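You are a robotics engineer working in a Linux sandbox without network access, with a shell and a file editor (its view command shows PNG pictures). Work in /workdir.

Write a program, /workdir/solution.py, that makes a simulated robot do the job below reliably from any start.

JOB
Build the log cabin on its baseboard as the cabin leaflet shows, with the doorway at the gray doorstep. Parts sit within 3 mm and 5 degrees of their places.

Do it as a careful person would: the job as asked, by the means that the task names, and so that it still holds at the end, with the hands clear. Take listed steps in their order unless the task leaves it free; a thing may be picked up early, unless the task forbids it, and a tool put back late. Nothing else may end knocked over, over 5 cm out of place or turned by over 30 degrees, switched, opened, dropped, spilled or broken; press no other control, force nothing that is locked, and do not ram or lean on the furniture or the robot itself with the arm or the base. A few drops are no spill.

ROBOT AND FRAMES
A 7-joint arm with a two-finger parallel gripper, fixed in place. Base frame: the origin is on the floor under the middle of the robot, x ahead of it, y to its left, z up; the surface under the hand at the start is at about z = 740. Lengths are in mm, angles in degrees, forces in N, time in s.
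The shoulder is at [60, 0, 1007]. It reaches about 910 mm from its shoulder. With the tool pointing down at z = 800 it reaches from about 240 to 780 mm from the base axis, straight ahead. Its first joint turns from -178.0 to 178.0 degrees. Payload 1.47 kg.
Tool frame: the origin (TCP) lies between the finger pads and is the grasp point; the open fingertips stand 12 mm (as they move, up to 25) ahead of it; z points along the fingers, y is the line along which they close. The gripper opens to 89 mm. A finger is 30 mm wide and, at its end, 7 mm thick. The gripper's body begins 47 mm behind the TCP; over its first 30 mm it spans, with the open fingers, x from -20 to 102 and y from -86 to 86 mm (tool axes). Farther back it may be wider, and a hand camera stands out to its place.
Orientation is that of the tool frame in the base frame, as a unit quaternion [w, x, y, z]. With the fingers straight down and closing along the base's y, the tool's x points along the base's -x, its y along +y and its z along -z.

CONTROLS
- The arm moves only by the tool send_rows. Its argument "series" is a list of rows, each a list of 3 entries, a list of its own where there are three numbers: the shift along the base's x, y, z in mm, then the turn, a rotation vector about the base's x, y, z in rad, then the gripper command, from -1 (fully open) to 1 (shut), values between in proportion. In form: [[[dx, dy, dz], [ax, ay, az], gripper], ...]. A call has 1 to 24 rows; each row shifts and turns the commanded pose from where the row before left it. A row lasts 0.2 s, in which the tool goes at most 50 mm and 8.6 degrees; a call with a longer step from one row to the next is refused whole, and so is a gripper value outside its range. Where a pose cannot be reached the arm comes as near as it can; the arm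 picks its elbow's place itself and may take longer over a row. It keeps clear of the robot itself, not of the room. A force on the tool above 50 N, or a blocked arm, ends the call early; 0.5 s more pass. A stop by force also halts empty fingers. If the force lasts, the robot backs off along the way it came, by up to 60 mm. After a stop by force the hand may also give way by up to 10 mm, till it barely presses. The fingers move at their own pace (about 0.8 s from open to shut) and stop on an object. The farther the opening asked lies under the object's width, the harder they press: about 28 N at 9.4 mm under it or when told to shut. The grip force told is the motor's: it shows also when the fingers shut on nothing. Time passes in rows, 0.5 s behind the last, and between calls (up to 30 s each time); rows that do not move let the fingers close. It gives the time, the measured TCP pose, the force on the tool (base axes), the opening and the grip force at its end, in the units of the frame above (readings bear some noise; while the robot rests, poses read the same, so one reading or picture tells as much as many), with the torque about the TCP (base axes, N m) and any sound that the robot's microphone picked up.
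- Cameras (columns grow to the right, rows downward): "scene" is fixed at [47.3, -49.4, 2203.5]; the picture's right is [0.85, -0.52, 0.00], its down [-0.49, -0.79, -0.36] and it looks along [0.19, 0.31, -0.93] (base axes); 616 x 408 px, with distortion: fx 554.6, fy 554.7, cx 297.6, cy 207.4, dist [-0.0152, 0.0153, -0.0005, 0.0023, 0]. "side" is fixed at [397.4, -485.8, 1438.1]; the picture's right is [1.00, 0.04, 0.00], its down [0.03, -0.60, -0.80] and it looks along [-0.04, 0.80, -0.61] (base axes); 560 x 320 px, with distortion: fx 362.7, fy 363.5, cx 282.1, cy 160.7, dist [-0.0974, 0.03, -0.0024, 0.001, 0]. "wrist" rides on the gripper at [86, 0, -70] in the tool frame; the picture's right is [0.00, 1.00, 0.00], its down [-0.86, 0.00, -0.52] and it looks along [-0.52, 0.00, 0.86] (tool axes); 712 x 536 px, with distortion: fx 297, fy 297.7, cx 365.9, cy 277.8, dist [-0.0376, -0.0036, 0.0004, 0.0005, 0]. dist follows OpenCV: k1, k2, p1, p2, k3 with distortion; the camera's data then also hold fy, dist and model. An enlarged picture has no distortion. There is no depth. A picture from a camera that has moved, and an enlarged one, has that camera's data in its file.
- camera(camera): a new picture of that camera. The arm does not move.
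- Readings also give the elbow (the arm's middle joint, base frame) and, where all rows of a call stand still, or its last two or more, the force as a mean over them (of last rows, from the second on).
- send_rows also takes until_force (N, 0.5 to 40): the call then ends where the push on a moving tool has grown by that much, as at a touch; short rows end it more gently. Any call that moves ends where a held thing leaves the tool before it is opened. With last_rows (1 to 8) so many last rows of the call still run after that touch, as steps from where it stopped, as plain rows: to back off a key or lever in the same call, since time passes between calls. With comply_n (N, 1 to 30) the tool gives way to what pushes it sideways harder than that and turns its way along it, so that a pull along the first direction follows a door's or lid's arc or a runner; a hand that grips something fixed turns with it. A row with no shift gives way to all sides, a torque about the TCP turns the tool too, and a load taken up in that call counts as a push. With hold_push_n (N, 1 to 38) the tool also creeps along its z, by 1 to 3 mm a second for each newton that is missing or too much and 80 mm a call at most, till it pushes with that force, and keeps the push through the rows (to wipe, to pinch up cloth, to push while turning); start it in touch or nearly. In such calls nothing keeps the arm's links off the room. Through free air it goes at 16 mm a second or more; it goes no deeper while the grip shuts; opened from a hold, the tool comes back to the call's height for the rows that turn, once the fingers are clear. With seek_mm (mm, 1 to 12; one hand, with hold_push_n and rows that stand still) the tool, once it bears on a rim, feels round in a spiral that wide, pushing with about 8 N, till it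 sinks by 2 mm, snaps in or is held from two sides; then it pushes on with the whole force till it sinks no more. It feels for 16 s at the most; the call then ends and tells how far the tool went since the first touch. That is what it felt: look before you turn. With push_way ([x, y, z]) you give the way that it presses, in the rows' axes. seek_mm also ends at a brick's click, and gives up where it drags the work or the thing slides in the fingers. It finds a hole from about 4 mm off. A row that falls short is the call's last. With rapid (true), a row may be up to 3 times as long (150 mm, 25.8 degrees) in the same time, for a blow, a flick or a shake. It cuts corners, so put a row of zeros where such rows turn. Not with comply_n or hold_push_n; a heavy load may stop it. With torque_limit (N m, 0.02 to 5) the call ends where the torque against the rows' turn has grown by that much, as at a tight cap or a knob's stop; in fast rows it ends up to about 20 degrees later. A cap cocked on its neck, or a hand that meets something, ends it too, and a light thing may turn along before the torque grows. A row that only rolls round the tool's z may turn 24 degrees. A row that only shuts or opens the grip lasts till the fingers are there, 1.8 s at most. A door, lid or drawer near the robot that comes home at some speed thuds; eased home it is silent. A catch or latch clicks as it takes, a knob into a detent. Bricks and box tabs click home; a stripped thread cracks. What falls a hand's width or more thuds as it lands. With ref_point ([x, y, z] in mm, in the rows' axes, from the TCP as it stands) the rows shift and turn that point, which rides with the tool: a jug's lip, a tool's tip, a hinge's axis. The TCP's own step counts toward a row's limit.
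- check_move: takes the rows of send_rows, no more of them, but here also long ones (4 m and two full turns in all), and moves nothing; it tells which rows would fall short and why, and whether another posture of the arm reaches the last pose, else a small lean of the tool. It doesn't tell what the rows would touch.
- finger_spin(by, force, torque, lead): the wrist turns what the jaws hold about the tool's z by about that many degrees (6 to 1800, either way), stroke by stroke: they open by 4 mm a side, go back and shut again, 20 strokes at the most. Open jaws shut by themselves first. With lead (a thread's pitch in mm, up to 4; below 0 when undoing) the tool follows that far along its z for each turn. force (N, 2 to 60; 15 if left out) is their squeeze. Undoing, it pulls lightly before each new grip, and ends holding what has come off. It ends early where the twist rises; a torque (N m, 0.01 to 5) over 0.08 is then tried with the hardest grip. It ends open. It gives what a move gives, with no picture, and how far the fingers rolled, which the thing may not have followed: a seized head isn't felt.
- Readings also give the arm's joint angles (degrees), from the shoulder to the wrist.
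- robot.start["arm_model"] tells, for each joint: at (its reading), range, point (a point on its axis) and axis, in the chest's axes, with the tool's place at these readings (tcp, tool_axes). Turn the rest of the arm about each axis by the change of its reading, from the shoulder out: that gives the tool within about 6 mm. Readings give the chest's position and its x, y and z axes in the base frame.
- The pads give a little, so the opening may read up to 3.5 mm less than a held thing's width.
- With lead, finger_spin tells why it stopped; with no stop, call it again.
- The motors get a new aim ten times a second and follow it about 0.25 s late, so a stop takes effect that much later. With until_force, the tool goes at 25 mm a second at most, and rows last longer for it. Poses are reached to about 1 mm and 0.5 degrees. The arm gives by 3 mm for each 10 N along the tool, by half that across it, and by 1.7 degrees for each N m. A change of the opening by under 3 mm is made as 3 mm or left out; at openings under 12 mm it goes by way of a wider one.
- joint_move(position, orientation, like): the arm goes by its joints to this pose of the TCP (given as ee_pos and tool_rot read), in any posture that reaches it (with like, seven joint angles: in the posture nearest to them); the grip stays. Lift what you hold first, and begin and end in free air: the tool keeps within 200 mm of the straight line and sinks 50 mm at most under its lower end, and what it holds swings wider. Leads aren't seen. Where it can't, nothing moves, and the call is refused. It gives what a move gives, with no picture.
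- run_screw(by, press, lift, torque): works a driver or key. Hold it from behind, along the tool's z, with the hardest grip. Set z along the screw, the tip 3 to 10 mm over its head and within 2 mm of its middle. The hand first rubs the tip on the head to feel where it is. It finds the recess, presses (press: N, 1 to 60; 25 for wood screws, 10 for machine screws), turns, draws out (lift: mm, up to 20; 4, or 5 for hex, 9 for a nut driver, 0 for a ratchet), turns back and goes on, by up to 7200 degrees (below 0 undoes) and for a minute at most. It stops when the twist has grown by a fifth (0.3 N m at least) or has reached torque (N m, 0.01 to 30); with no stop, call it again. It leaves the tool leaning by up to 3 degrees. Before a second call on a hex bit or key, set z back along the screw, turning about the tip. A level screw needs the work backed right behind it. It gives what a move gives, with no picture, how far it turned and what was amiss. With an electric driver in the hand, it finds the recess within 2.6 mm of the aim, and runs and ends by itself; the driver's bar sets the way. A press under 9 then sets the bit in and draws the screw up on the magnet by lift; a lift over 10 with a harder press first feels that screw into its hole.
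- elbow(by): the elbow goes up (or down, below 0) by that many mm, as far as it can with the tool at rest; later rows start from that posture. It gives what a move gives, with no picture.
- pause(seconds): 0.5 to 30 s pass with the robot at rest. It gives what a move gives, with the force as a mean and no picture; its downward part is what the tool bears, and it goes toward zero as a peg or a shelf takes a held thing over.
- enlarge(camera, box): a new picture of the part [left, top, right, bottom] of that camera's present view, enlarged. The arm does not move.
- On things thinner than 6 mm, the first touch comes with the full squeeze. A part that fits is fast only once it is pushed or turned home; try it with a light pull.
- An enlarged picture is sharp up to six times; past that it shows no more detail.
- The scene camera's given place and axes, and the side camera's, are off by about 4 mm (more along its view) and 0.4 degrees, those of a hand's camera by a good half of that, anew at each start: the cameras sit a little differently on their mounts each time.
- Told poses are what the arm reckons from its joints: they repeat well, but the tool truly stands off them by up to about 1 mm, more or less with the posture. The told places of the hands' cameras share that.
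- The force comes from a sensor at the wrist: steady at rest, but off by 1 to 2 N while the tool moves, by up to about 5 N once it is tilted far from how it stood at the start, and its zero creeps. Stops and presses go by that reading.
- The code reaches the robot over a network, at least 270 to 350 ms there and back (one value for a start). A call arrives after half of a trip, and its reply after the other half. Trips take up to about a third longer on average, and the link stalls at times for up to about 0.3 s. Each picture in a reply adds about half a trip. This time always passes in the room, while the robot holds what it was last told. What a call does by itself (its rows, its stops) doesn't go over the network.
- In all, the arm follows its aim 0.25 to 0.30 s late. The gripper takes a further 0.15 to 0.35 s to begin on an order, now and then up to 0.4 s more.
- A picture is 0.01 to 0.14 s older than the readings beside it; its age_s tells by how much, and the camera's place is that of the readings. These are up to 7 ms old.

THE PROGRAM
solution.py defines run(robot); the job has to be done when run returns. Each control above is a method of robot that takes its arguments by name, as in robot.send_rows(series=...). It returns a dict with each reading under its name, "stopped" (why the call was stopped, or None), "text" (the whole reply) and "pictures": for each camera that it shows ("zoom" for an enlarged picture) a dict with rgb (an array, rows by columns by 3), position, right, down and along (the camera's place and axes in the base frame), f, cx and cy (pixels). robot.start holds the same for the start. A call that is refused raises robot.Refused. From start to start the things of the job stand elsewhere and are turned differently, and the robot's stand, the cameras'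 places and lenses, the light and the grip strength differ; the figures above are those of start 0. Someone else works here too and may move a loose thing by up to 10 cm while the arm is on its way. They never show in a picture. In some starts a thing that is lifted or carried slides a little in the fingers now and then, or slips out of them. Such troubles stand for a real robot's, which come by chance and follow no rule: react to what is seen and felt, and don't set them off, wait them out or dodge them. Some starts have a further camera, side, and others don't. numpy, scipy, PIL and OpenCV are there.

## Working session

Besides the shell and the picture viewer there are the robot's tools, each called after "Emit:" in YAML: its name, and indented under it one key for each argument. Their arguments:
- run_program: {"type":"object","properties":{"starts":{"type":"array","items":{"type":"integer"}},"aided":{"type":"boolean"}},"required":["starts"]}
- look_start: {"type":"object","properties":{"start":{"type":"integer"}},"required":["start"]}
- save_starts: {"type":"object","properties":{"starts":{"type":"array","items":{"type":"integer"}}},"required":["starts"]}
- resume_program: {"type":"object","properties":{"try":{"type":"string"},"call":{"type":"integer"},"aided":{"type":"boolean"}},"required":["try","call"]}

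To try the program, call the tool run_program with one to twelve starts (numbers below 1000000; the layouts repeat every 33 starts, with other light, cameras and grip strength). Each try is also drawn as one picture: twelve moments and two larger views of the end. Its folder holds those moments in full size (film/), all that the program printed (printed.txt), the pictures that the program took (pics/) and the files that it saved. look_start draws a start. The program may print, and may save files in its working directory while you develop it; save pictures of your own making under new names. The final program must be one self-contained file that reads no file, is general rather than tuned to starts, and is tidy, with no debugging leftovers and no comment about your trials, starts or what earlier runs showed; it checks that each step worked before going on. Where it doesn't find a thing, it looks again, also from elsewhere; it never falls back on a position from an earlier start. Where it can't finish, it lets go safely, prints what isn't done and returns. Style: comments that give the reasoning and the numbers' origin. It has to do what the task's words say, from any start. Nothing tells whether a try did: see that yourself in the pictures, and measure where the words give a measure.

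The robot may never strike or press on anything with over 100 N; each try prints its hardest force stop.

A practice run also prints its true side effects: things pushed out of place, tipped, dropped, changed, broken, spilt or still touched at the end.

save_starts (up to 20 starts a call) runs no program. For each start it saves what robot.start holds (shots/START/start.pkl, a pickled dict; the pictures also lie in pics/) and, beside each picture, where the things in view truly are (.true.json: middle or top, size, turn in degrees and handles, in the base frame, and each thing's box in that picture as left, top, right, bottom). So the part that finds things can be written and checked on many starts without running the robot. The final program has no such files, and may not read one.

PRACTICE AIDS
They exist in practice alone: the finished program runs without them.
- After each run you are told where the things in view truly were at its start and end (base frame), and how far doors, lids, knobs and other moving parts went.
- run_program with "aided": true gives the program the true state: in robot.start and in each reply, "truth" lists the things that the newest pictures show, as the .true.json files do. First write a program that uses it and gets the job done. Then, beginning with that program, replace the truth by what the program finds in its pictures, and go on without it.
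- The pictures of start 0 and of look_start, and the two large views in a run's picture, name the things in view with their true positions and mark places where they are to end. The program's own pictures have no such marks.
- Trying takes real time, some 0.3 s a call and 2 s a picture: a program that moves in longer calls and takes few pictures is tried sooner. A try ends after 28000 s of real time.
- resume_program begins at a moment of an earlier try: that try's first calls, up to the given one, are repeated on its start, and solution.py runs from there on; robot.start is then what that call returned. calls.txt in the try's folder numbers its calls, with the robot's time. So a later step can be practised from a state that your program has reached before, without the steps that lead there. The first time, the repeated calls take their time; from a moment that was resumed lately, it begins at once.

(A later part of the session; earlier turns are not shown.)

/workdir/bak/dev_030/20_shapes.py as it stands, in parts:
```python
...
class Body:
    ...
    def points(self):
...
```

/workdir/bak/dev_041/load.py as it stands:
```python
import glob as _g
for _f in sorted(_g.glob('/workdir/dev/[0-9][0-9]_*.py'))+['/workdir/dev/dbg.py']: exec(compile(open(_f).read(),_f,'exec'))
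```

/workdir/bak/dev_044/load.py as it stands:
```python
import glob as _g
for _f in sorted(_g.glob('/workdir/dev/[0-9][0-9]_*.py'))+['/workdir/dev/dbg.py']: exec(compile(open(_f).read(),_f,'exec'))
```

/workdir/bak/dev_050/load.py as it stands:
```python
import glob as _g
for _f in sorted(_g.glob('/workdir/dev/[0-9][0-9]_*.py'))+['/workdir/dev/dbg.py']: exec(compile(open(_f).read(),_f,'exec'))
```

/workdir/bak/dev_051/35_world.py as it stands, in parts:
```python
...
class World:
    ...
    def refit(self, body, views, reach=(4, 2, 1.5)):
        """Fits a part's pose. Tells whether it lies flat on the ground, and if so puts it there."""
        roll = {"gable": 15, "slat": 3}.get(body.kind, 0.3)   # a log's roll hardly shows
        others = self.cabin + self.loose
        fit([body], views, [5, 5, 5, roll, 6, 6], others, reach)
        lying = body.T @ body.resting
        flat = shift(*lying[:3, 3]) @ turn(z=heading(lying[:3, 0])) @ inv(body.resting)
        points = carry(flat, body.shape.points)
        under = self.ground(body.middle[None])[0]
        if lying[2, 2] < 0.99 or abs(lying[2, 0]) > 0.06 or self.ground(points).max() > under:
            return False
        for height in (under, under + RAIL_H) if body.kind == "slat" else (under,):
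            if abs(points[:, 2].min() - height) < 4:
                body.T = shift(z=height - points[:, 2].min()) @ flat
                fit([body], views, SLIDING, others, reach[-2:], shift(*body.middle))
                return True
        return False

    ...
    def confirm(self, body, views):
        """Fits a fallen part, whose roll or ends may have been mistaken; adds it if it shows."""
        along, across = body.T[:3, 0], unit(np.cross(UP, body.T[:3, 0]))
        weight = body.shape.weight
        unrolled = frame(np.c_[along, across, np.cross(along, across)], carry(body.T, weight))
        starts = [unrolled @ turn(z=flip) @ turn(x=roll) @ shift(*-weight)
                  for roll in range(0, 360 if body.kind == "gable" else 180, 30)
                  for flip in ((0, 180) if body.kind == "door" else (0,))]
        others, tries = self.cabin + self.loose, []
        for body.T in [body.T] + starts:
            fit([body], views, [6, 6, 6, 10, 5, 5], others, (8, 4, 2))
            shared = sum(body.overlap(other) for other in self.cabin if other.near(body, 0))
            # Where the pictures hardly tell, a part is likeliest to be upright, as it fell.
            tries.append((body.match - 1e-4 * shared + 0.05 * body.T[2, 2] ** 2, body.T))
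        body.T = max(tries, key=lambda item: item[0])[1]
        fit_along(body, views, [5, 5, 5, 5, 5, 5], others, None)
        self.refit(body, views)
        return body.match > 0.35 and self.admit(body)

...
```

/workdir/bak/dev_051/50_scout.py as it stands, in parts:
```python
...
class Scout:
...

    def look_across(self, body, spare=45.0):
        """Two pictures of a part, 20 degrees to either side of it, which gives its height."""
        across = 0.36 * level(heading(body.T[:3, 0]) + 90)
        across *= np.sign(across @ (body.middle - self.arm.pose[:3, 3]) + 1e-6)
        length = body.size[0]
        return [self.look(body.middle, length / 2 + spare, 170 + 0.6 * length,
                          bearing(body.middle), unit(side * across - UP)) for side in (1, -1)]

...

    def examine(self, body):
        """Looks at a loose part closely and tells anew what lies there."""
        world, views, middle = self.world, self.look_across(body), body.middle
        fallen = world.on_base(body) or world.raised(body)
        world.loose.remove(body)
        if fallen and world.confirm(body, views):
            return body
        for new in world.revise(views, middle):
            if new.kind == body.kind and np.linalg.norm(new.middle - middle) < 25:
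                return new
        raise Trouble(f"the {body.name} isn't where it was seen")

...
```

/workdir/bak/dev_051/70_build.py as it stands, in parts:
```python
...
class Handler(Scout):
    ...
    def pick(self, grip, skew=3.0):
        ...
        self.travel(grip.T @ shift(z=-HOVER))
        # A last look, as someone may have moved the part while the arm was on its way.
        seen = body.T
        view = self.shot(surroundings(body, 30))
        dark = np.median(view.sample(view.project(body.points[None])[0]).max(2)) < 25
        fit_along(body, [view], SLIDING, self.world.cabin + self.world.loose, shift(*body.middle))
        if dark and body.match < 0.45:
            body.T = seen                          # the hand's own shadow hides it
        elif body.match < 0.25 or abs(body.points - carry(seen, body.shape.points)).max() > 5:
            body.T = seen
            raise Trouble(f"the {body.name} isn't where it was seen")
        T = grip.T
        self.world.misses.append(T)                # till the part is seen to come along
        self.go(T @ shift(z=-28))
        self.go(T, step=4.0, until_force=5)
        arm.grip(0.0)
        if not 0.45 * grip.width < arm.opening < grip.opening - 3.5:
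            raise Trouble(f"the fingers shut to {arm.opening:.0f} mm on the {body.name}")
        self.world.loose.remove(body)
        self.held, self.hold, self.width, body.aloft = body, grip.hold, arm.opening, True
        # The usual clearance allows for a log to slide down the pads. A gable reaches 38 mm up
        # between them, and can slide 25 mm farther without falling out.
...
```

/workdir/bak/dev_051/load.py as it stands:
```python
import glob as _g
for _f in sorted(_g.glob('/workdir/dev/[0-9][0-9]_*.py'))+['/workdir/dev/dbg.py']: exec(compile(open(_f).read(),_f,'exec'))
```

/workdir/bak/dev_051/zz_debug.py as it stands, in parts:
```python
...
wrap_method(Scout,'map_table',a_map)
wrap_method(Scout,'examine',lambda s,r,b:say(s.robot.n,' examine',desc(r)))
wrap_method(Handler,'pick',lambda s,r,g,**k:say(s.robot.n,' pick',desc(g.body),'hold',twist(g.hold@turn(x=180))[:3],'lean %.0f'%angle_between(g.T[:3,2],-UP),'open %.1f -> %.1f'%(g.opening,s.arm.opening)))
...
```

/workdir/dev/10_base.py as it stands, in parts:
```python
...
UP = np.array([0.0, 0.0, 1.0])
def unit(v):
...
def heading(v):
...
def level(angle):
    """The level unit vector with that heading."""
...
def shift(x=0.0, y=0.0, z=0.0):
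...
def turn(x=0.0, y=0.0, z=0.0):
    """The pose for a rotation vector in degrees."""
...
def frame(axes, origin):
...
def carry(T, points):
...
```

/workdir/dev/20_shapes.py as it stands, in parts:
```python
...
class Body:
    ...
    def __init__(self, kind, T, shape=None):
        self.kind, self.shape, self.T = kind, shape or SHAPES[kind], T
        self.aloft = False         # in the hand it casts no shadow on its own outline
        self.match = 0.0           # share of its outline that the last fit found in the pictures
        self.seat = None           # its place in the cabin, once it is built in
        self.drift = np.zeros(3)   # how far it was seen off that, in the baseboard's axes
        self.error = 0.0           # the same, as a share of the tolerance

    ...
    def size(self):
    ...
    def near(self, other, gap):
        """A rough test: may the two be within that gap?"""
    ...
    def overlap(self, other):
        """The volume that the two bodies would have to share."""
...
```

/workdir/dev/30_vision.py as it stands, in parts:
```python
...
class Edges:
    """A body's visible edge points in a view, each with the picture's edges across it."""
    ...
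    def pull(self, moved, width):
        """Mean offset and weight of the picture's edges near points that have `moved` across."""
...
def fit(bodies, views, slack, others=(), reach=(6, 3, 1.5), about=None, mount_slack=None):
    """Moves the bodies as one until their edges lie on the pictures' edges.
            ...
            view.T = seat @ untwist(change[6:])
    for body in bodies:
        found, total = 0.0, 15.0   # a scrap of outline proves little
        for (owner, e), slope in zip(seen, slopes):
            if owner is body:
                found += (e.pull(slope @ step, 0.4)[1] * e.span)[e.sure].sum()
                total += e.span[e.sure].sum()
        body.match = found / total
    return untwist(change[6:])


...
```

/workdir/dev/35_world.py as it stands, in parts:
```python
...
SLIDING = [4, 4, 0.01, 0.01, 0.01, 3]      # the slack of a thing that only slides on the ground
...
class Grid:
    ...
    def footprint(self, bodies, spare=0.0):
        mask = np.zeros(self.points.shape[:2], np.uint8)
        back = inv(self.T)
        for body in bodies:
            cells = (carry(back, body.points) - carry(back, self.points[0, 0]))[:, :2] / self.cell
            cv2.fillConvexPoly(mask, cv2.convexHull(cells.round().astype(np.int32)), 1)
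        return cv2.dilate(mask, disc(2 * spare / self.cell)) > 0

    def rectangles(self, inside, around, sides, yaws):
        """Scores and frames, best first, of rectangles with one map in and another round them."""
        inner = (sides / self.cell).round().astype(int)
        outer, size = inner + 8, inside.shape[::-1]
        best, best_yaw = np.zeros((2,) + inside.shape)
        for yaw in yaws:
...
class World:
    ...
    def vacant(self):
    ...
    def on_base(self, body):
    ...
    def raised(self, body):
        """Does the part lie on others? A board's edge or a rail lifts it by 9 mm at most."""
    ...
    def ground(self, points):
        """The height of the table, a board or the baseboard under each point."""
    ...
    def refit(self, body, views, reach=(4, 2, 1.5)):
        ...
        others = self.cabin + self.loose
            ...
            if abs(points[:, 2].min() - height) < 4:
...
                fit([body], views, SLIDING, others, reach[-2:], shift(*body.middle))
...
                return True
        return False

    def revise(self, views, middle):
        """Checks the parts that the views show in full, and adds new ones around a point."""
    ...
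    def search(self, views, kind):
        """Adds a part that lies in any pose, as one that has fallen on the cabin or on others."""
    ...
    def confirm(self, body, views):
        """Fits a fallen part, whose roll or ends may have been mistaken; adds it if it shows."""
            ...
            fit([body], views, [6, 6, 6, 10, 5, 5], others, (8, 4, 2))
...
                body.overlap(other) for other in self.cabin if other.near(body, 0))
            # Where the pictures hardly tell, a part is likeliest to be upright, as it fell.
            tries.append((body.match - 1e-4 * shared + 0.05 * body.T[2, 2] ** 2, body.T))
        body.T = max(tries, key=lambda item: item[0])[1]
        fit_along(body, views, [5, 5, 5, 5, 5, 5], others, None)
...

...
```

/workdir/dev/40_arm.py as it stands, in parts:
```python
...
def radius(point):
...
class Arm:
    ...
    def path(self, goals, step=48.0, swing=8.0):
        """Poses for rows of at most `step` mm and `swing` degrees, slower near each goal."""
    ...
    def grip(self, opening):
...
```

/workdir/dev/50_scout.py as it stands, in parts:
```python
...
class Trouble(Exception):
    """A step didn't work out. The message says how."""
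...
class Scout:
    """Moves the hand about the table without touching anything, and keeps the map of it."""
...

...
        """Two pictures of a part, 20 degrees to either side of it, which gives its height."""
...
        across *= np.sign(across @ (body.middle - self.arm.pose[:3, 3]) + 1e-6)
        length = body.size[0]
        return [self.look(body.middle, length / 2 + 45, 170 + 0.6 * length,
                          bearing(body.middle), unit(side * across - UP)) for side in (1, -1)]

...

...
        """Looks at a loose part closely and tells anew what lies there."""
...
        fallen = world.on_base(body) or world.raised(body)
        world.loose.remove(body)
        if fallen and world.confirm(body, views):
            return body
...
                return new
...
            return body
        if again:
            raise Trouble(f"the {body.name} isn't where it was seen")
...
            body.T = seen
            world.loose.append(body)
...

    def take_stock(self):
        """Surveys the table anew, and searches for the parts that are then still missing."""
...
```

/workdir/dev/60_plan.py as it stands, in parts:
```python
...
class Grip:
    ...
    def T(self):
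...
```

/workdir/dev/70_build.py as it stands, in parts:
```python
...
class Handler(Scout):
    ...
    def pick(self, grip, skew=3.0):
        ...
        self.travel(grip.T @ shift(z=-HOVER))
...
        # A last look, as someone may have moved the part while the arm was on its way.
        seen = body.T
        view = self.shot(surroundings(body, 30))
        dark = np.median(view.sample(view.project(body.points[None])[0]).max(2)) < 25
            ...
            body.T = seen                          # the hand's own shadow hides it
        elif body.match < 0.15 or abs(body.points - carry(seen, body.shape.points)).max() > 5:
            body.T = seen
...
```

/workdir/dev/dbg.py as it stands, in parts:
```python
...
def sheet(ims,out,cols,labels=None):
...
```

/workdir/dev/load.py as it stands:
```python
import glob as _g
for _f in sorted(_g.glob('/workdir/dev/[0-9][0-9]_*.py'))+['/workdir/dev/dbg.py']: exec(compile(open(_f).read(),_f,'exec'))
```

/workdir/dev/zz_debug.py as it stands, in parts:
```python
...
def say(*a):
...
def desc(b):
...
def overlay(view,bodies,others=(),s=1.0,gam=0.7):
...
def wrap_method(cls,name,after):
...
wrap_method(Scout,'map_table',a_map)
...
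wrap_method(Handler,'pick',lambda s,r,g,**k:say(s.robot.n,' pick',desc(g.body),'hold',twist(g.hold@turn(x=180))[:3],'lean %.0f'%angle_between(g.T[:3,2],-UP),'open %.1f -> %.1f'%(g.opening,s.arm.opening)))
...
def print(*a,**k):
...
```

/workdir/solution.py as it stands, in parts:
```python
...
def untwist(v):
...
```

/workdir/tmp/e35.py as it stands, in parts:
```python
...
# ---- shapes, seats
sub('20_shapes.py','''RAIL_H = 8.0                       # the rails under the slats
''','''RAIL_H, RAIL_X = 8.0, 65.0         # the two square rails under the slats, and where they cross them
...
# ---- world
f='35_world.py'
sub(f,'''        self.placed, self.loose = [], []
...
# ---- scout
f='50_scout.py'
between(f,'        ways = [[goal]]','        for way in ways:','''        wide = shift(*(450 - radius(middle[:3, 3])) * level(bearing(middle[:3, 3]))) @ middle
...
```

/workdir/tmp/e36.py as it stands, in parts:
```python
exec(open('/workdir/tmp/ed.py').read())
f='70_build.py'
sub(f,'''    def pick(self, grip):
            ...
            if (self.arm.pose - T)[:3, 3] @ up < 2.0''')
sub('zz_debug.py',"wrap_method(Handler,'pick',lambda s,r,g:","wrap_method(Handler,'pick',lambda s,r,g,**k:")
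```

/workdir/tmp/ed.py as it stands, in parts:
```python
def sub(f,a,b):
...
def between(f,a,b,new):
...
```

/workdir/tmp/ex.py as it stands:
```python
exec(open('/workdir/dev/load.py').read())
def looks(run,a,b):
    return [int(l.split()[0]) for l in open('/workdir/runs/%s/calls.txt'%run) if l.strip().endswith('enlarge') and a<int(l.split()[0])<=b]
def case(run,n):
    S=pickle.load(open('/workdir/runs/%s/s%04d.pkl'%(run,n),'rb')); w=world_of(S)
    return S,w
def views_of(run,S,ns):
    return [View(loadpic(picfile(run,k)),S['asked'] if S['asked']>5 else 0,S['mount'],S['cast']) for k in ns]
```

View /workdir/tmp/a.png

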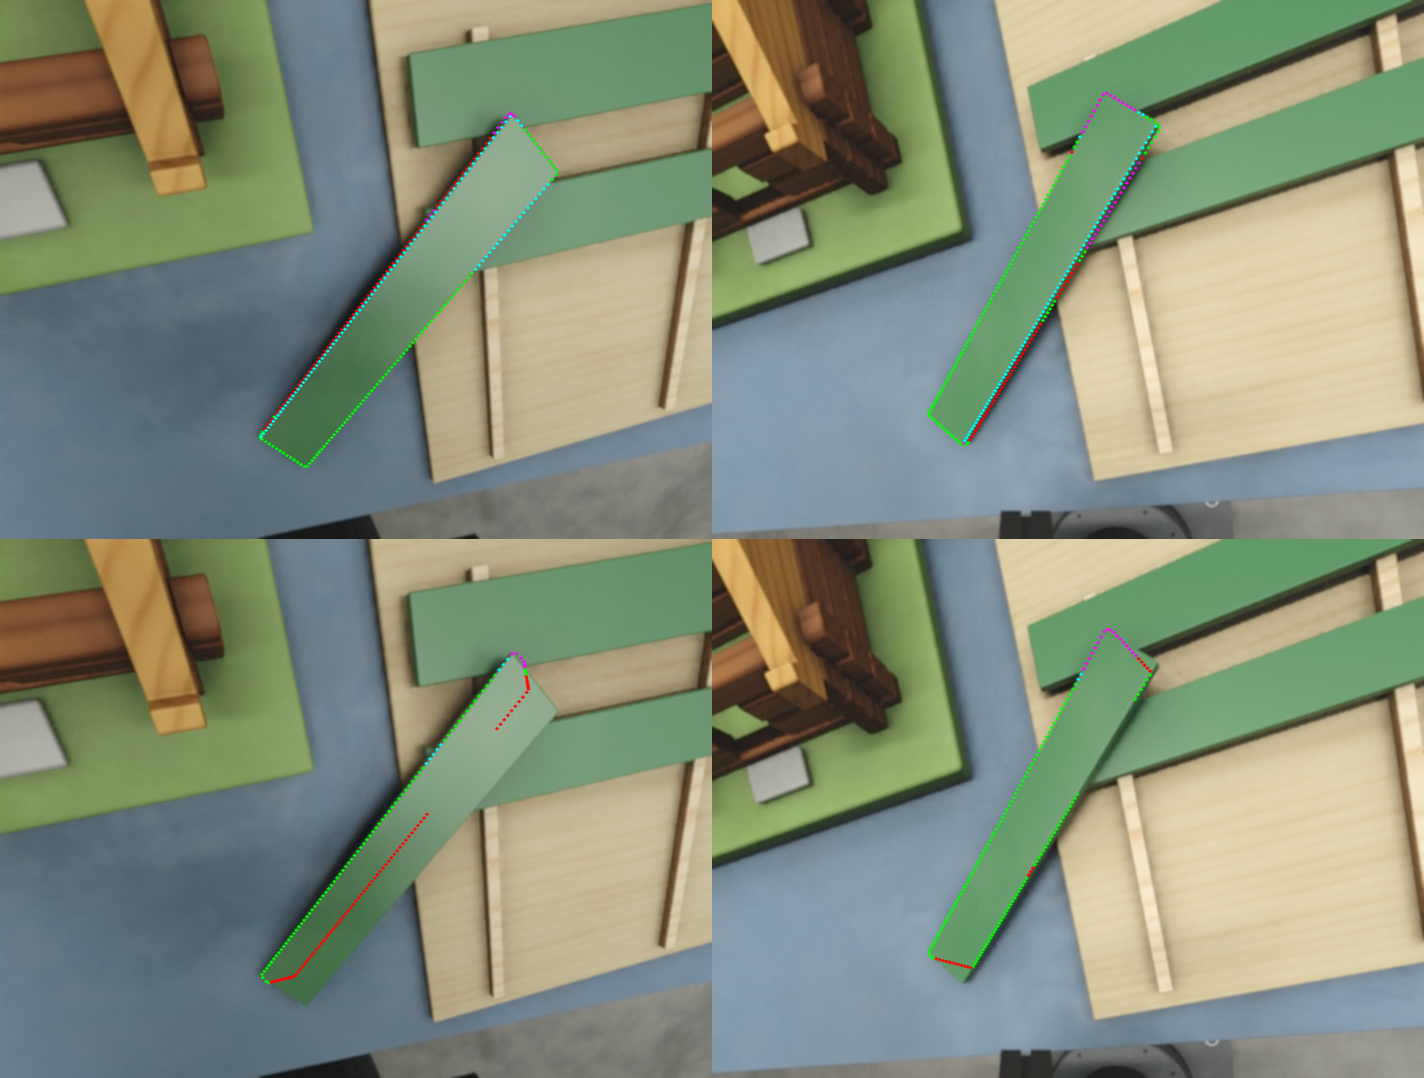

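```bash
cd /workdir && cp -r dev bak/dev_051 && python3 - <<'E'
exec(open('/workdir/tmp/ed.py').read())
sub('35_world.py','''            shared = sum(body.overlap(other) for other in self.cabin if other.near(body, 0))
''','''            # A pose is unlikely if it runs into the cabin or, by more than a fit errs, the ground.
            core = carry(body.T, body.shape.core)
            shared = 8.0 * (core[:, 2] < self.ground(core) - 2.5).sum() + sum(
                body.overlap(other) for other in self.cabin if other.near(body, 0))
''')
sub('35_world.py','''                body.T = shift(z=height - points[:, 2].min()) @ flat
                fit([body], views, SLIDING, others, reach[-2:], shift(*body.middle))
                return True
''','''                body.T, free = shift(z=height - points[:, 2].min()) @ flat, body.match
                fit([body], views, SLIDING, others, reach[-2:], shift(*body.middle))
                # The arm's errors can put the height off by 2 mm, so the free fit counts too.
                body.match = max(body.match, (body.match + free) / 2)
                return True
''')
sub('50_scout.py','''    def look_across(self, body, spare=45.0):
        """Two pictures of a part, 20 degrees to either side of it, which gives its height."""
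        across = 0.36 * level(heading(body.T[:3, 0]) + 90)
''','''    def look_across(self, body, swing=0.0):
        """Two pictures of a part, 20 degrees to either side of it, which gives its height."""
        across = 0.36 * level(heading(body.T[:3, 0]) + 90 + swing)
''')
sub('50_scout.py','''length / 2 + spare, 170''','''length / 2 + 45, 170''')
between('50_scout.py','    def examine(self, body):','    def take_stock(self):','''    def examine(self, body, again=False):
        """Looks at a loose part closely and tells anew what lies there."""
        world, seen, middle = self.world, body.T, body.middle
        views = self.look_across(body, again * 45.0 * (-1) ** self.surveys)
        fallen = world.on_base(body) or world.raised(body)
        world.loose.remove(body)
        if fallen and world.confirm(body, views):
            return body
        found = [new for new in world.revise(views, middle) if new.kind == body.kind]
        for new in found:
            if np.linalg.norm(new.middle - middle) < 25:
                return new
        if not (found or fallen) and world.confirm(body, views):       # it may lean on another
            return body
        if again:
            raise Trouble(f"the {body.name} isn't where it was seen")
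        # Either it has moved, and gets a look of its own there, or it shows badly from here.
        if not found:
            body.T = seen
            world.loose.append(body)
        return self.examine(found[0] if found else body, again=True)

''')
sub('70_build.py','''        # A last look, as someone may have moved the part while the arm was on its way.
        seen = body.T
''','''        self.world.misses.append(grip.T)           # till the part is seen to come along
        # A last look, as someone may have moved the part while the arm was on its way.
        seen = body.T
''')
sub('70_build.py','''        self.world.misses.append(T)                # till the part is seen to come along
''','')
sub('70_build.py','body.match < 0.25 or abs(body.points','body.match < 0.15 or abs(body.points')
sub('zz_debug.py',"wrap_method(Scout,'examine',lambda s,r,b:say(s.robot.n,' examine',desc(r)))","wrap_method(Scout,'examine',lambda s,r,b,again=False:say(s.robot.n,' examine'+' AGAIN'*again,desc(r)))")
E
grep -n "look_across" dev/[0-9]*.py; sed -n '/def examine/,/def take_stock/p' dev/50_scout.py; cat tmp/ed.py; nproc
cat > tmp/reg.py <<'E'
# replays every first examine of the given runs with the present code, against the logged result
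import sys,re,os
os.environ['OMP_NUM_THREADS']=os.environ['OPENBLAS_NUM_THREADS']='1'
exec(open('/workdir/tmp/ex.py').read()); cv2.setNumThreads(1)
from multiprocessing import Pool
class Again(Exception): pass
def one(job):
    run,n,m,logged=job
    S,w=case(run,n); ns=looks(run,n,m)
    if len(ns)<2: return None
    vs=views_of(run,S,ns[:2])
    if not w.vacant: return None
    parts=w.strays or [b for b in w.loose if b.kind==w.vacant[0].kind]
    if not parts: return None
    body=min(parts,key=lambda p:(not w.raised(p),not p.upright,radius(p.middle)))
    s=Scout.__new__(Scout); s.world=w; s.surveys=1
    def la(b,swing=0):
        if swing: raise Again(desc(b))
        return vs
    s.look_across=la
    before=len(w.loose)
    try: r=s.examine(body)
    except Again as e: return run,n,'AGAIN '+str(e),logged,True
    mm=re.search(r'\[(.*?)\].*roll (\S+)',logged) if 'examine' in logged else None
    odd=not mm or np.linalg.norm(np.array(mm[1].split(),float)-r.middle)>1.5 or len(w.loose)!=before
    return run,n,desc(r)+' loose %d->%d'%(before,len(w.loose)),logged,odd
jobs=[]
for d in sorted(sum([glob.glob('/workdir/runs/'+a) for a in sys.argv[1:]],[])):
    L=open(d+'/log.txt').read().split('\n')
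    for a,b,c in zip(L,L[1:],L[2:]):
        if ' fetch ' in a and (' examine' in b or b.startswith('TROUBLE') and "where it was seen" in b):
            n=int(a.split()[0]); jobs.append((os.path.basename(d),n,n+14,b))
with Pool(int(os.cpu_count())) as p: R=[r for r in p.map(one,jobs,1) if r]
print(len(R),'cases')
for r in R:
    if r[4]: print(r[0],r[1],r[2],'\n      was',r[3][:90])
E
time python3 tmp/reg.py "051_*"
```

```text
dev/50_scout.py:131:    def look_across(self, body, swing=0.0):
dev/50_scout.py:232:        views = self.look_across(body, again * 45.0 * (-1) ** self.surveys)
dev/70_build.py:236:        views = self.look_across(body)
    def examine(self, body, again=False):
        """Looks at a loose part closely and tells anew what lies there."""
        world, seen, middle = self.world, body.T, body.middle
        views = self.look_across(body, again * 45.0 * (-1) ** self.surveys)
        fallen = world.on_base(body) or world.raised(body)
        world.loose.remove(body)
        if fallen and world.confirm(body, views):
            return body
        found = [new for new in world.revise(views, middle) if new.kind == body.kind]
        for new in found:
            if np.linalg.norm(new.middle - middle) < 25:
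                return new
        if not (found or fallen) and world.confirm(body, views):       # it may lean on another
            return body
        if again:
            raise Trouble(f"the {body.name} isn't where it was seen")
        # Either it has moved, and gets a look of its own there, or it shows badly from here.
        if not found:
            body.T = seen
            world.loose.append(body)
        return self.examine(found[0] if found else body, again=True)

    def take_stock(self):
def sub(f,a,b):
    f='/workdir/dev/'+f; s=open(f).read(); assert s.count(a)==1,(f,a,s.count(a)); open(f,'w').write(s.replace(a,b))
def between(f,a,b,new):
    f='/workdir/dev/'+f; s=open(f).read(); assert s.count(a)==1,(f,a,s.count(a)); i=s.index(a); j=s.index(b,i+1) if b else len(s); open(f,'w').write(s[:i]+new+s[j:])
2
305 cases
051_start100 380 AGAIN door [226.9 351.9 748.6] yaw 48.5 pitch -0.0 roll 90.0 m 0.79 
      was TROUBLE With 12 parts to go: the doorway log isn't where it was seen.
051_start100 1056 AGAIN slat [482.  458.  744.4] yaw 137.3 pitch -0.0 roll -0.0 m 0.74 
      was TROUBLE With 2 parts to go: the roof slat isn't where it was seen.
051_start100 1121 AGAIN slat [447.8 487.3 744.4] yaw 137.3 pitch -0.0 roll -0.0 m 0.75 
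      was TROUBLE With 2 parts to go: the roof slat isn't where it was seen.
051_start101 110 AGAIN end [312.9 404.7 759.5] yaw 86.7 pitch 0.0 roll 0.0 m 0.53 
      was TROUBLE With 19 parts to go: the end log isn't where it was seen.
051_start102 135 AGAIN long [ 70.2 651.4 759.3] yaw 137.0 pitch -0.0 roll 0.0 m 0.61 
      was TROUBLE With 18 parts to go: the long log isn't where it was seen.
051_start106 559 AGAIN door [525.7 160.  758.8] yaw -179.4 pitch -0.0 roll 0.0 m 0.05 
      was TROUBLE With 16 parts to go: the doorway log isn't where it was seen.
051_start106 910 long [475.5 218.  766. ] yaw 156.3 pitch 5.9 roll 89.6 m 0.71 loose 8->8 
      was TROUBLE With 8 parts to go: the long log isn't where it was seen.
051_start106 981 long [475.5 217.8 766.7] yaw 156.3 pitch 5.9 roll 89.7 m 0.74 loose 8->8 
      was TROUBLE With 8 parts to go: the long log isn't where it was seen.
051_start106 1058 long [475.6 217.9 766.1] yaw 156.3 pitch 5.9 roll 89.5 m 0.71 loose 8->8 
      was TROUBLE With 8 parts to go: the long log isn't where it was seen.
051_start106 1133 long [475.6 217.8 766.1] yaw 156.3 pitch 6.0 roll 89.2 m 0.70 loose 8->8 
      was TROUBLE With 8 parts to go: the long log isn't where it was seen.
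051_start106 1207 long [475.7 218.  766.5] yaw 156.3 pitch 6.0 roll 89.5 m 0.72 loose 8->8 
      was TROUBLE With 8 parts to go: the long log isn't where it was seen.
051_start106 1284 long [475.6 217.9 766.2] yaw 156.3 pitch 5.9 roll 89.6 m 0.72 loose 8->8 
      was TROUBLE With 8 parts to go: the long log isn't where it was seen.
051_start106 1361 long [475.5 217.9 766.3] yaw 156.3 pitch 6.0 roll 89.6 m 0.72 loose 8->8 
      was TROUBLE With 8 parts to go: the long log isn't where it was seen.
051_start106 1438 long [475.7 218.  766.4] yaw -23.7 pitch -6.0 roll 90.3 m 0.73 loose 8->8 
      was TROUBLE With 8 parts to go: the long log isn't where it was seen.
051_start106 1514 long [475.6 217.9 766.3] yaw 156.3 pitch 6.0 roll 89.7 m 0.72 loose 8->8 
      was TROUBLE With 8 parts to go: the long log isn't where it was seen.
051_start106 1584 long [475.7 218.  766.5] yaw 156.3 pitch 5.9 roll 89.7 m 0.72 loose 8->8 
      was TROUBLE With 8 parts to go: the long log isn't where it was seen.
051_start107 260 end [-15.9 598.  758.4] yaw 134.7 pitch 0.0 roll -0.0 m 0.42 loose 14->14 
      was TROUBLE With 14 parts to go: the end log isn't where it was seen.
051_start107 315 end [-16.2 598.  758.4] yaw 134.8 pitch 0.0 roll -0.0 m 0.42 loose 14->14 
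      was TROUBLE With 14 parts to go: the end log isn't where it was seen.
051_start107 369 end [-16.6 598.5 758.4] yaw 134.8 pitch 0.0 roll -0.0 m 0.41 loose 14->14 
      was TROUBLE With 14 parts to go: the end log isn't where it was seen.
051_start107 423 end [-16.5 598.4 758.4] yaw 134.6 pitch 0.0 roll -0.0 m 0.41 loose 14->14 
      was TROUBLE With 14 parts to go: the end log isn't where it was seen.
051_start107 479 end [-16.5 598.2 758.4] yaw 134.9 pitch 0.0 roll -0.0 m 0.42 loose 14->14 
      was TROUBLE With 14 parts to go: the end log isn't where it was seen.
051_start107 533 end [-16.5 598.2 758.4] yaw 134.5 pitch 0.0 roll -0.0 m 0.41 loose 14->14 
      was TROUBLE With 14 parts to go: the end log isn't where it was seen.
051_start107 585 end [-16.8 598.7 758.4] yaw -45.9 pitch -0.0 roll 0.0 m 0.43 loose 14->14 
      was TROUBLE With 14 parts to go: the end log isn't where it was seen.
051_start107 639 end [-16.2 598.3 758.4] yaw 134.7 pitch 0.0 roll -0.0 m 0.40 loose 14->14 
      was TROUBLE With 14 parts to go: the end log isn't where it was seen.
051_start107 694 end [-16.5 598.1 758.4] yaw 134.9 pitch 0.0 roll -0.0 m 0.43 loose 14->14 
      was TROUBLE With 14 parts to go: the end log isn't where it was seen.
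051_start107 877 AGAIN door [208.3 591.4 758.4] yaw -135.6 pitch 0.0 roll -0.0 m 0.67 
      was TROUBLE With 11 parts to go: the doorway log isn't where it was seen.
051_start108 861 AGAIN gable [ 549.1 -129.9  775.3] yaw 89.6 pitch -0.0 roll 0.0 m 0.64 
      was TROUBLE With 5 parts to go: the gable isn't where it was seen.
051_start109 655 slat [383.6 -41.8 760.7] yaw -43.7 pitch 8.9 roll -6.4 m 0.48 loose 4->4 
      was 661  examine slat [388.3 -40.2 750.7] yaw -43.7 pitch 9.1 roll 53.6 m 0.52
051_start109 715 slat [ 420.1 -158.8  775.3] yaw -84.6 pitch -0.0 roll 57.6 m 0.54 loose 3->3 
      was TROUBLE With 3 parts to go: the roof slat isn't where it was seen.
051_start109 766 slat [383.7 -41.5 761. ] yaw -43.7 pitch 8.9 roll -6.6 m 0.49 loose 3->3 
      was 774  examine slat [388.5 -40.  751. ] yaw -43.8 pitch 9.1 roll 53.4 m 0.53
051_start109 782 slat [ 425.5 -162.8  760.1] yaw -84.6 pitch -0.0 roll 0.0 m 0.47 loose 3->3 
      was TROUBLE With 3 parts to go: the roof slat isn't where it was seen.
051_start109 829 slat [383.6 -41.5 760.8] yaw -43.7 pitch 8.9 roll -6.5 m 0.49 loose 3->3 
      was 835  examine slat [383.  -43.2 757.2] yaw -43.7 pitch 8.9 roll 139.0 m 0.51
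051_start109 845 slat [364.5 -13.9 758.8] yaw -44.4 pitch 7.0 roll 0.2 m 0.37 loose 3->3 
      was 852  examine slat [359.8 -12.9 752.2] yaw -44.3 pitch 7.2 roll 136.6 m 0.47
051_start110 102 AGAIN end [331.6 374.4 759. ] yaw 88.8 pitch 0.0 roll -0.0 m 0.55 
      was TROUBLE With 19 parts to go: the end log isn't where it was seen.
real	0m59.004s
user	1m54.421s
sys	0m1.199s
```

```bash
cd /workdir && cat > tmp/t4.py <<'E'
import sys,re,os
os.environ['OMP_NUM_THREADS']=os.environ['OPENBLAS_NUM_THREADS']='1'
exec(open('/workdir/tmp/ex.py').read()); cv2.setNumThreads(1)
from multiprocessing import Pool
def found_len(body,views,others):
    s=0
    for v in views:
        e=Edges(body,v,[body]+[o for o in others if o.near(body,40)],1.5)
        if e.count: s+=(e.pull(np.zeros(e.count),0.4)[1]*e.span).sum()
    return s
def one(job):
    run,n,m,logged=job
    try: S,w=case(run,n)
    except Exception: return None
    ns=looks(run,n,m)
    if len(ns)<2 or not w.vacant: return None
    parts=w.strays or [b for b in w.loose if b.kind==w.vacant[0].kind]
    if not parts: return None
    body=min(parts,key=lambda p:(not w.raised(p),not p.upright,radius(p.middle)))
    if not (w.raised(body) or w.on_base(body) or (run,n) in (('051_start109',715),('051_start109',782),('051_start109',845),('051_start106',910))): return None
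    try: views=views_of(run,S,ns[:2])
    except Exception: return None
    w.loose.remove(body); self=w
    along, across = body.T[:3, 0], unit(np.cross(UP, body.T[:3, 0])); weight = body.shape.weight
    unrolled = frame(np.c_[along, across, np.cross(along, across)], carry(body.T, weight))
    starts = [unrolled @ turn(z=flip) @ turn(x=roll) @ shift(*-weight) for roll in range(0, 360 if body.kind == "gable" else 180, 30) for flip in ((0, 180) if body.kind == "door" else (0,))]
    others, tries = self.cabin + self.loose, []
    for body.T in [body.T] + starts:
        fit([body], views, [6, 6, 6, 10, 5, 5], others, (8, 4, 2))
        core = carry(body.T, body.shape.core)
        shared = 8.0 * (core[:, 2] < self.ground(core) - 2.5).sum() + sum(body.overlap(other) for other in self.cabin if other.near(body, 0))
        tries.append([body.match - 1e-4 * shared + 0.05 * body.T[2, 2] ** 2, found_len(body,views,others), desc(body),body.T])
    top=max(t[1] for t in tries)
    a=max(tries,key=lambda t:t[0]); b=max(tries,key=lambda t:t[0]+0.4*t[1]/top)
    same=abs(abs(a[3][:3,2]@b[3][:3,2])-1)<0.01 and np.linalg.norm(a[3][:3,3]-b[3][:3,3])<3
    return '%s %d %s'%(run,n,'same '+a[2] if same else '\n  old %.2f %.0f %s\n  new %.2f %.0f %s'%(*a[:3],*b[:3]))
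jobs=[]
for d in sorted(sum([glob.glob('/workdir/runs/'+a) for a in sys.argv[1:]],[])):
    if not os.path.exists(d+'/log.txt'): continue
    L=open(d+'/log.txt').read().split('\n')
    for a,b,c in zip(L,L[1:],L[2:]):
        if ' fetch ' in a and (' examine' in b or b.startswith('TROUBLE') and "where it was seen" in b):
            n=int(a.split()[0]); jobs.append((os.path.basename(d),n,n+14,b))
with Pool(2) as p: R=[r for r in p.map(one,jobs,4) if r]
print(len(R),'cases,',sum('same' in r for r in R),'same'); print('\n'.join(r for r in R if 'same' not in r or '051_start109' in r))
E
time python3 tmp/t4.py "05[01]_*" "04[0-9]_*" "03[6-9]_*"
```

```text
51 cases, 46 same
044_start80 649 
  old -0.27 42 slat [442.7 496.7 837.5] yaw 138.9 pitch 0.1 roll 150.3 m 0.12
  new -0.45 131 slat [444.9 505.  818.6] yaw 139.9 pitch -4.7 roll 94.8 m 0.22
044_start81 470 
  old 0.36 31 door [150.6 469.8 779.2] yaw 42.8 pitch 0.1 roll -176.0 m 0.31
  new 0.26 85 door [152.  472.9 770.1] yaw -142.6 pitch -15.5 roll -7.4 m 0.21
048_start77 851 
  old -0.05 85 slat [503.4 144.3 841.5] yaw 92.9 pitch 0.2 roll 57.2 m 0.10
  new -0.06 155 slat [502.3 133.9 851.1] yaw 92.7 pitch 4.8 roll 90.6 m 0.08
051_start108 861 
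  old 0.29 165 gable [ 554.5 -133.9  787.7] yaw -90.0 pitch -0.9 roll -26.1 m 0.25
  new 0.28 252 gable [ 545.6 -135.6  785.3] yaw -95.0 pitch 9.6 roll 0.7 m 0.23
051_start109 655 same slat [383.6 -41.8 760.7] yaw -43.7 pitch 8.9 roll -6.4 m 0.48
051_start109 715 
  old 0.55 176 slat [ 422.3 -170.6  774.6] yaw -84.6 pitch -0.1 roll 57.5 m 0.53
  new 0.41 553 slat [ 427.6 -184.2  760.3] yaw -84.6 pitch -0.0 roll 0.5 m 0.36
051_start109 766 same slat [383.7 -41.5 761. ] yaw -43.7 pitch 8.9 roll -6.6 m 0.49
051_start109 782 same slat [ 426.2 -162.7  759.9] yaw -84.9 pitch 0.0 roll 0.6 m 0.47
051_start109 829 same slat [383.6 -41.5 760.8] yaw -43.7 pitch 8.9 roll -6.5 m 0.49
051_start109 845 same slat [385.8 -35.  763.1] yaw -44.4 pitch 7.1 roll -0.0 m 0.32
real	0m31.041s
user	0m55.137s
sys	0m0.874s
```

```bash
cd /workdir && python3 - <<'E'
exec(open('/workdir/tmp/ed.py').read())
between('30_vision.py','''    for body in bodies:
        found, total = 0.0, 15.0''','    return untwist(change[6:])','''    for body in bodies:
        found, total, body.shown = 0.0, 15.0, 0.0      # a scrap of outline proves little
        for (owner, e), slope in zip(seen, slopes):
            if owner is body:
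                lengths = e.pull(slope @ step, 0.4)[1] * e.span
                found += lengths[e.sure].sum()
                total += e.span[e.sure].sum()
                body.shown += lengths.sum() / len(views)
        body.match = found / total
''')
sub('20_shapes.py','''        self.seat = None ''','''        self.shown = 0.0           # length of all its edges that this fit found, per picture
        self.seat = None ''')
sub('35_world.py','''            # Where the pictures hardly tell, a part is likeliest to be upright, as it fell.
            tries.append((body.match - 1e-4 * shared + 0.05 * body.T[2, 2] ** 2, body.T))
''','''            # A wrong roll can match well by hiding edges, so their length counts too. Where the
            # pictures hardly tell, a part is likeliest to be upright, as it fell.
            tries.append((body.match - 1e-4 * shared + 0.2 * body.shown / body.size[0]
                          + 0.05 * body.T[2, 2] ** 2, body.T))
''')
E
python3 tmp/reg.py "051_start109" "050_*" | cut -c1-130; cat dev/res.sh; dev/res.sh runs/051_start106 910; python3 -m py_compile solution.py
```

```text
294 cases
051_start109 655 slat [383.6 -41.8 760.7] yaw -43.7 pitch 8.9 roll -6.4 m 0.48 loose 4->4 
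      was 661  examine slat [388.3 -40.2 750.7] yaw -43.7 pitch 9.1 roll 53.6 m 0.52
051_start109 715 slat [ 420.1 -158.8  775.3] yaw -84.6 pitch -0.0 roll 57.6 m 0.54 loose 3->3 
      was TROUBLE With 3 parts to go: the roof slat isn't where it was seen.
051_start109 766 slat [383.7 -41.5 761. ] yaw -43.7 pitch 8.9 roll -6.6 m 0.49 loose 3->3 
      was 774  examine slat [388.5 -40.  751. ] yaw -43.8 pitch 9.1 roll 53.4 m 0.53
051_start109 782 slat [ 425.5 -162.8  760.1] yaw -84.6 pitch -0.0 roll 0.0 m 0.47 loose 3->3 
      was TROUBLE With 3 parts to go: the roof slat isn't where it was seen.
051_start109 829 slat [383.6 -41.5 760.8] yaw -43.7 pitch 8.9 roll -6.5 m 0.49 loose 3->3 
      was 835  examine slat [383.  -43.2 757.2] yaw -43.7 pitch 8.9 roll 139.0 m 0.51
051_start109 845 slat [364.5 -13.9 758.8] yaw -44.4 pitch 7.0 roll 0.2 m 0.37 loose 3->3 
      was 852  examine slat [359.8 -12.9 752.2] yaw -44.3 pitch 7.2 roll 136.6 m 0.47
#!/bin/bash
# usage: res.sh runs/NNN_startS call [extra files] -> solution.py that resumes from the saved state
cd /workdir; f=$(printf "%s/s%04d.pkl" $1 $2); shift; shift
echo "RESUME='$(base64 -w0 $f)'" > tmp/resume.py; dev/mk.sh dev/zz_debug.py tmp/resume.py "$@"
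```

Emit:
resume_program:
  try: "runs/051_start106"
  call: 910

```text
start 106: the program ran to its end; ended at 2227 s after 390 calls; force stops 0; side effects: none; picture: runs/052_start106/film.png
truly, at the start (base frame, mm): cabin baseboard middle [399.0, -50.0, 755.0], turned -101.0 degrees; end wall log middle [269.0, 334.0, 759.0], turned -88.0 degrees; end wall log middle [274.0, 188.0, 759.0], turned -88.0 degrees; doorway log middle [425.0, 156.0, 759.0], turned 2.0 degrees; doorway log middle [525.0, 159.0, 759.0], turned 2.0 degrees; long wall log middle [405.0, 306.0, 759.0], turned -88.0 degrees; end wall log middle [314.0, 400.0, 759.0], turned -86.0 degrees; end wall log middle [313.0, 197.0, 759.0], turned -84.0 degrees; doorway log middle [235.0, -482.0, 755.0], turned 132.0 degrees; doorway log middle [381.0, -471.0, 759.0], turned 35.0 degrees; long wall log middle [450.0, 307.0, 759.0], turned -88.0 degrees; end wall log middle [359.0, 337.0, 759.0], turned -88.0 degrees; end wall log middle [364.0, 191.0, 759.0], turned -88.0 degrees; long wall log middle [495.0, 308.0, 759.0], turned -88.0 degrees; long wall log middle [548.0, 398.0, 759.0], turned 76.0 degrees; cabin gable middle [492.0, -302.0, 775.0], turned -85.0 degrees
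truly, at the end (base frame, mm): cabin baseboard middle [399.0, -50.0, 755.0], turned -100.0 degrees; end wall log middle [392.0, -126.0, 790.0], turned 170.0 degrees; end wall log middle [420.0, 23.0, 771.0], turned 170.0 degrees; doorway log middle [380.0, 11.0, 780.0], turned -100.0 degrees; doorway log middle [359.0, -101.0, 780.0], turned 79.0 degrees; long wall log middle [444.0, -59.0, 819.0], turned -100.0 degrees; end wall log middle [393.0, -127.0, 809.0], turned 170.0 degrees; end wall log middle [393.0, -127.0, 771.0], turned 169.0 degrees; doorway log middle [379.0, 12.0, 800.0], turned -100.0 degrees; doorway log middle [358.0, -101.0, 800.0], turned 79.0 degrees; long wall log middle [443.0, -58.0, 780.0], turned 80.0 degrees; end wall log middle [419.0, 23.0, 809.0], turned 170.0 degrees; end wall log middle [420.0, 23.0, 790.0], turned 170.0 degrees; long wall log middle [369.0, -45.0, 819.0], turned 80.0 degrees; long wall log middle [443.0, -59.0, 800.0], turned -100.0 degrees; cabin gable middle [421.0, 23.0, 845.0], turned -11.0 degrees
```

```bash
cd /workdir && grep -v "line_up\|^   h \|^ee_pos\|^tool_rot\|^   to \|^   at \|unwind" runs/052_start106/log.txt | cut -c1-150 | grep -v "fetch" | head -16; tail -3 runs/052_start106/log.txt | cut -c1-120; cat > tmp/t5.py <<'E'
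exec(open('/workdir/tmp/ex.py').read())
run='051_start109'; S,w=case(run,715); ns=looks(run,715,722); vs=views_of(run,S,ns[:2])
for b in w.loose: print(desc(b))
body=min(w.loose,key=lambda p:(not w.raised(p),not p.upright,radius(p.middle))); print('->',desc(body))
w.loose.remove(body); print([desc(b) for b in w.revise(vs,body.middle)],[desc(b) for b in w.loose])
_fit=fit
def fit(bs,*a,**k):
    r=_fit(bs,*a,**k); print('   ',desc(bs[0]),'%.0f'%bs[0].shown); return r
w.confirm(body,vs)
sheet([overlay(v,[body],w.loose+w.cabin,1.0) for v in vs],'/workdir/tmp/a.png',2)
E
python3 tmp/t5.py | head -24
```

```text
917  examine long [475.6 218.  765.9] yaw 156.3 pitch 6.0 roll 89.5 m 0.72
927  pick long [475.1 218.1 765.9] yaw 156.3 pitch 6.0 roll 89.5 m 0.63 hold [-7.   0.  20.3] lean 6 open 31.5 -> 19.6
935  put long [ 356.1 -511.5  755.6] yaw 5.2 pitch 0.1 roll 89.8 m 0.63
943  examine long [428.6 308.6 756.3] yaw 90.0 pitch 0.0 roll 90.0 m 0.66
952  pick long [428.3 308.9 756.3] yaw 89.9 pitch 0.0 roll 90.0 m 0.67 hold [-7.   0.  20.3] lean 0 open 31.5 -> 19.6
959  put long [355.2 413.  755.8] yaw -178.2 pitch -0.3 roll 89.8 m 0.67
966  examine long [356.1 423.9 749.8] yaw 1.9 pitch 0.0 roll 0.0 m 0.69
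975  pick long [355.3 423.9 749.8] yaw 1.9 pitch 0.0 roll -0.0 m 0.70 hold [-7.  -0.  25.7] lean 0 open 26.4 -> 14.5
991 == back long log of course 6 off 0.32 [ 0.3  0.4  0.8 -0.1  0.  -0.1] m 0.80 t 1708
997  examine long [ 356.9 -522.9  749.8] yaw 5.1 pitch -0.0 roll -0.0 m 0.70
1006  pick long [ 356.5 -522.9  749.8] yaw 5.0 pitch -0.0 roll -0.0 m 0.69 hold [-7.  -0.  25.7] lean 0 open 26.4 -> 14.5
1029 == front long log of course 6 off 0.52 [ 1.4 -0.6  0.4  0.   0.2 -0. ] m 0.75 t 1775
1036  examine gable [ 492.3 -300.9  774.7] yaw 95.0 pitch -0.0 roll -0.0 m 0.62
1046  pick gable [ 491.9 -300.3  774.7] yaw 94.9 pitch -0.0 roll -0.0 m 0.70 hold [-0.  -0.  28.2] lean 0 open 26.4 -> 14.5
1062 == left gable of course 7 off 0.07 [ 0.  -0.1 -0.2  0.   0.1 -0.3] m 0.58 t 1830
1070  examine gable [ 512.9 -461.7  774.7] yaw 110.6 pitch -0.0 roll -0.0 m 0.64
1299 == upper front roof slat off 0.57 [ 1.5  0.7 -0.4 -1.2  1.  -0.7] m 0.62 t 2224
undone []
END
slat [ 482.5 -157.3  760.1] yaw -84.6 pitch 0.0 roll -0.0 m 0.00
slat [ 426.8 -176.1  760.1] yaw -84.6 pitch -0.0 roll -0.0 m 0.00
slat [388.3 -40.2 750.7] yaw -43.7 pitch 9.1 roll 53.6 m 0.00
-> slat [ 426.8 -176.1  760.1] yaw -84.6 pitch -0.0 roll -0.0 m 0.00
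[] ['slat [ 482.1 -157.4  760.1] yaw -84.7 pitch 0.0 roll -0.0 m 0.62', 'slat [388.3 -40.2 750.7] yaw -43.7 pitch 9.1 roll 53.6 m 0.00']
    slat [ 427.6 -184.2  760.3] yaw -84.6 pitch -0.0 roll 0.5 m 0.36 277
    slat [ 427.6 -184.2  760.3] yaw -84.6 pitch -0.0 roll 0.5 m 0.36 276
    slat [ 428.2 -183.9  760. ] yaw -84.9 pitch 0.0 roll 0.7 m 0.36 276
    slat [ 430.  -176.3  753.4] yaw -84.7 pitch -0.0 roll 47.6 m 0.50 201
    slat [ 422.3 -170.6  774.6] yaw -84.6 pitch -0.1 roll 57.5 m 0.53 210
    slat [ 422.9 -165.8  753.3] yaw -84.6 pitch -0.0 roll 133.4 m 0.55 216
    slat [ 427.5 -182.1  760.1] yaw -84.7 pitch -0.1 roll -179.5 m 0.36 275
    slat [ 421.2 -169.8  775.2] yaw -84.7 pitch -0.0 roll 57.4 m 0.53 210
    slat [ 420.3 -160.4  775.2] yaw -84.7 pitch -0.0 roll 57.4 m 0.55 211
    slat [ 421.6 -174.4  775.2] yaw -84.6 pitch -0.0 roll 57.5 m 0.52 208
    slat [ 419.9 -155.8  775.3] yaw -84.6 pitch -0.0 roll 57.5 m 0.54 208
    slat [ 422.7 -185.4  775.2] yaw -84.6 pitch -0.0 roll 57.5 m 0.49 205
    slat [ 419.9 -155.5  775.2] yaw -84.7 pitch -0.1 roll 57.4 m 0.54 208
    slat [ 422.9 -187.7  775.2] yaw -84.6 pitch -0.0 roll 57.5 m 0.48 203
    slat [ 419.  -146.5  775.2] yaw -84.6 pitch -0.0 roll 57.5 m 0.51 193
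    slat [ 423.9 -198.3  775.2] yaw -84.6 pitch -0.0 roll 57.5 m 0.45 195
    slat [ 420.1 -158.8  775.3] yaw -84.6 pitch -0.0 roll 57.6 m 0.54 209
```

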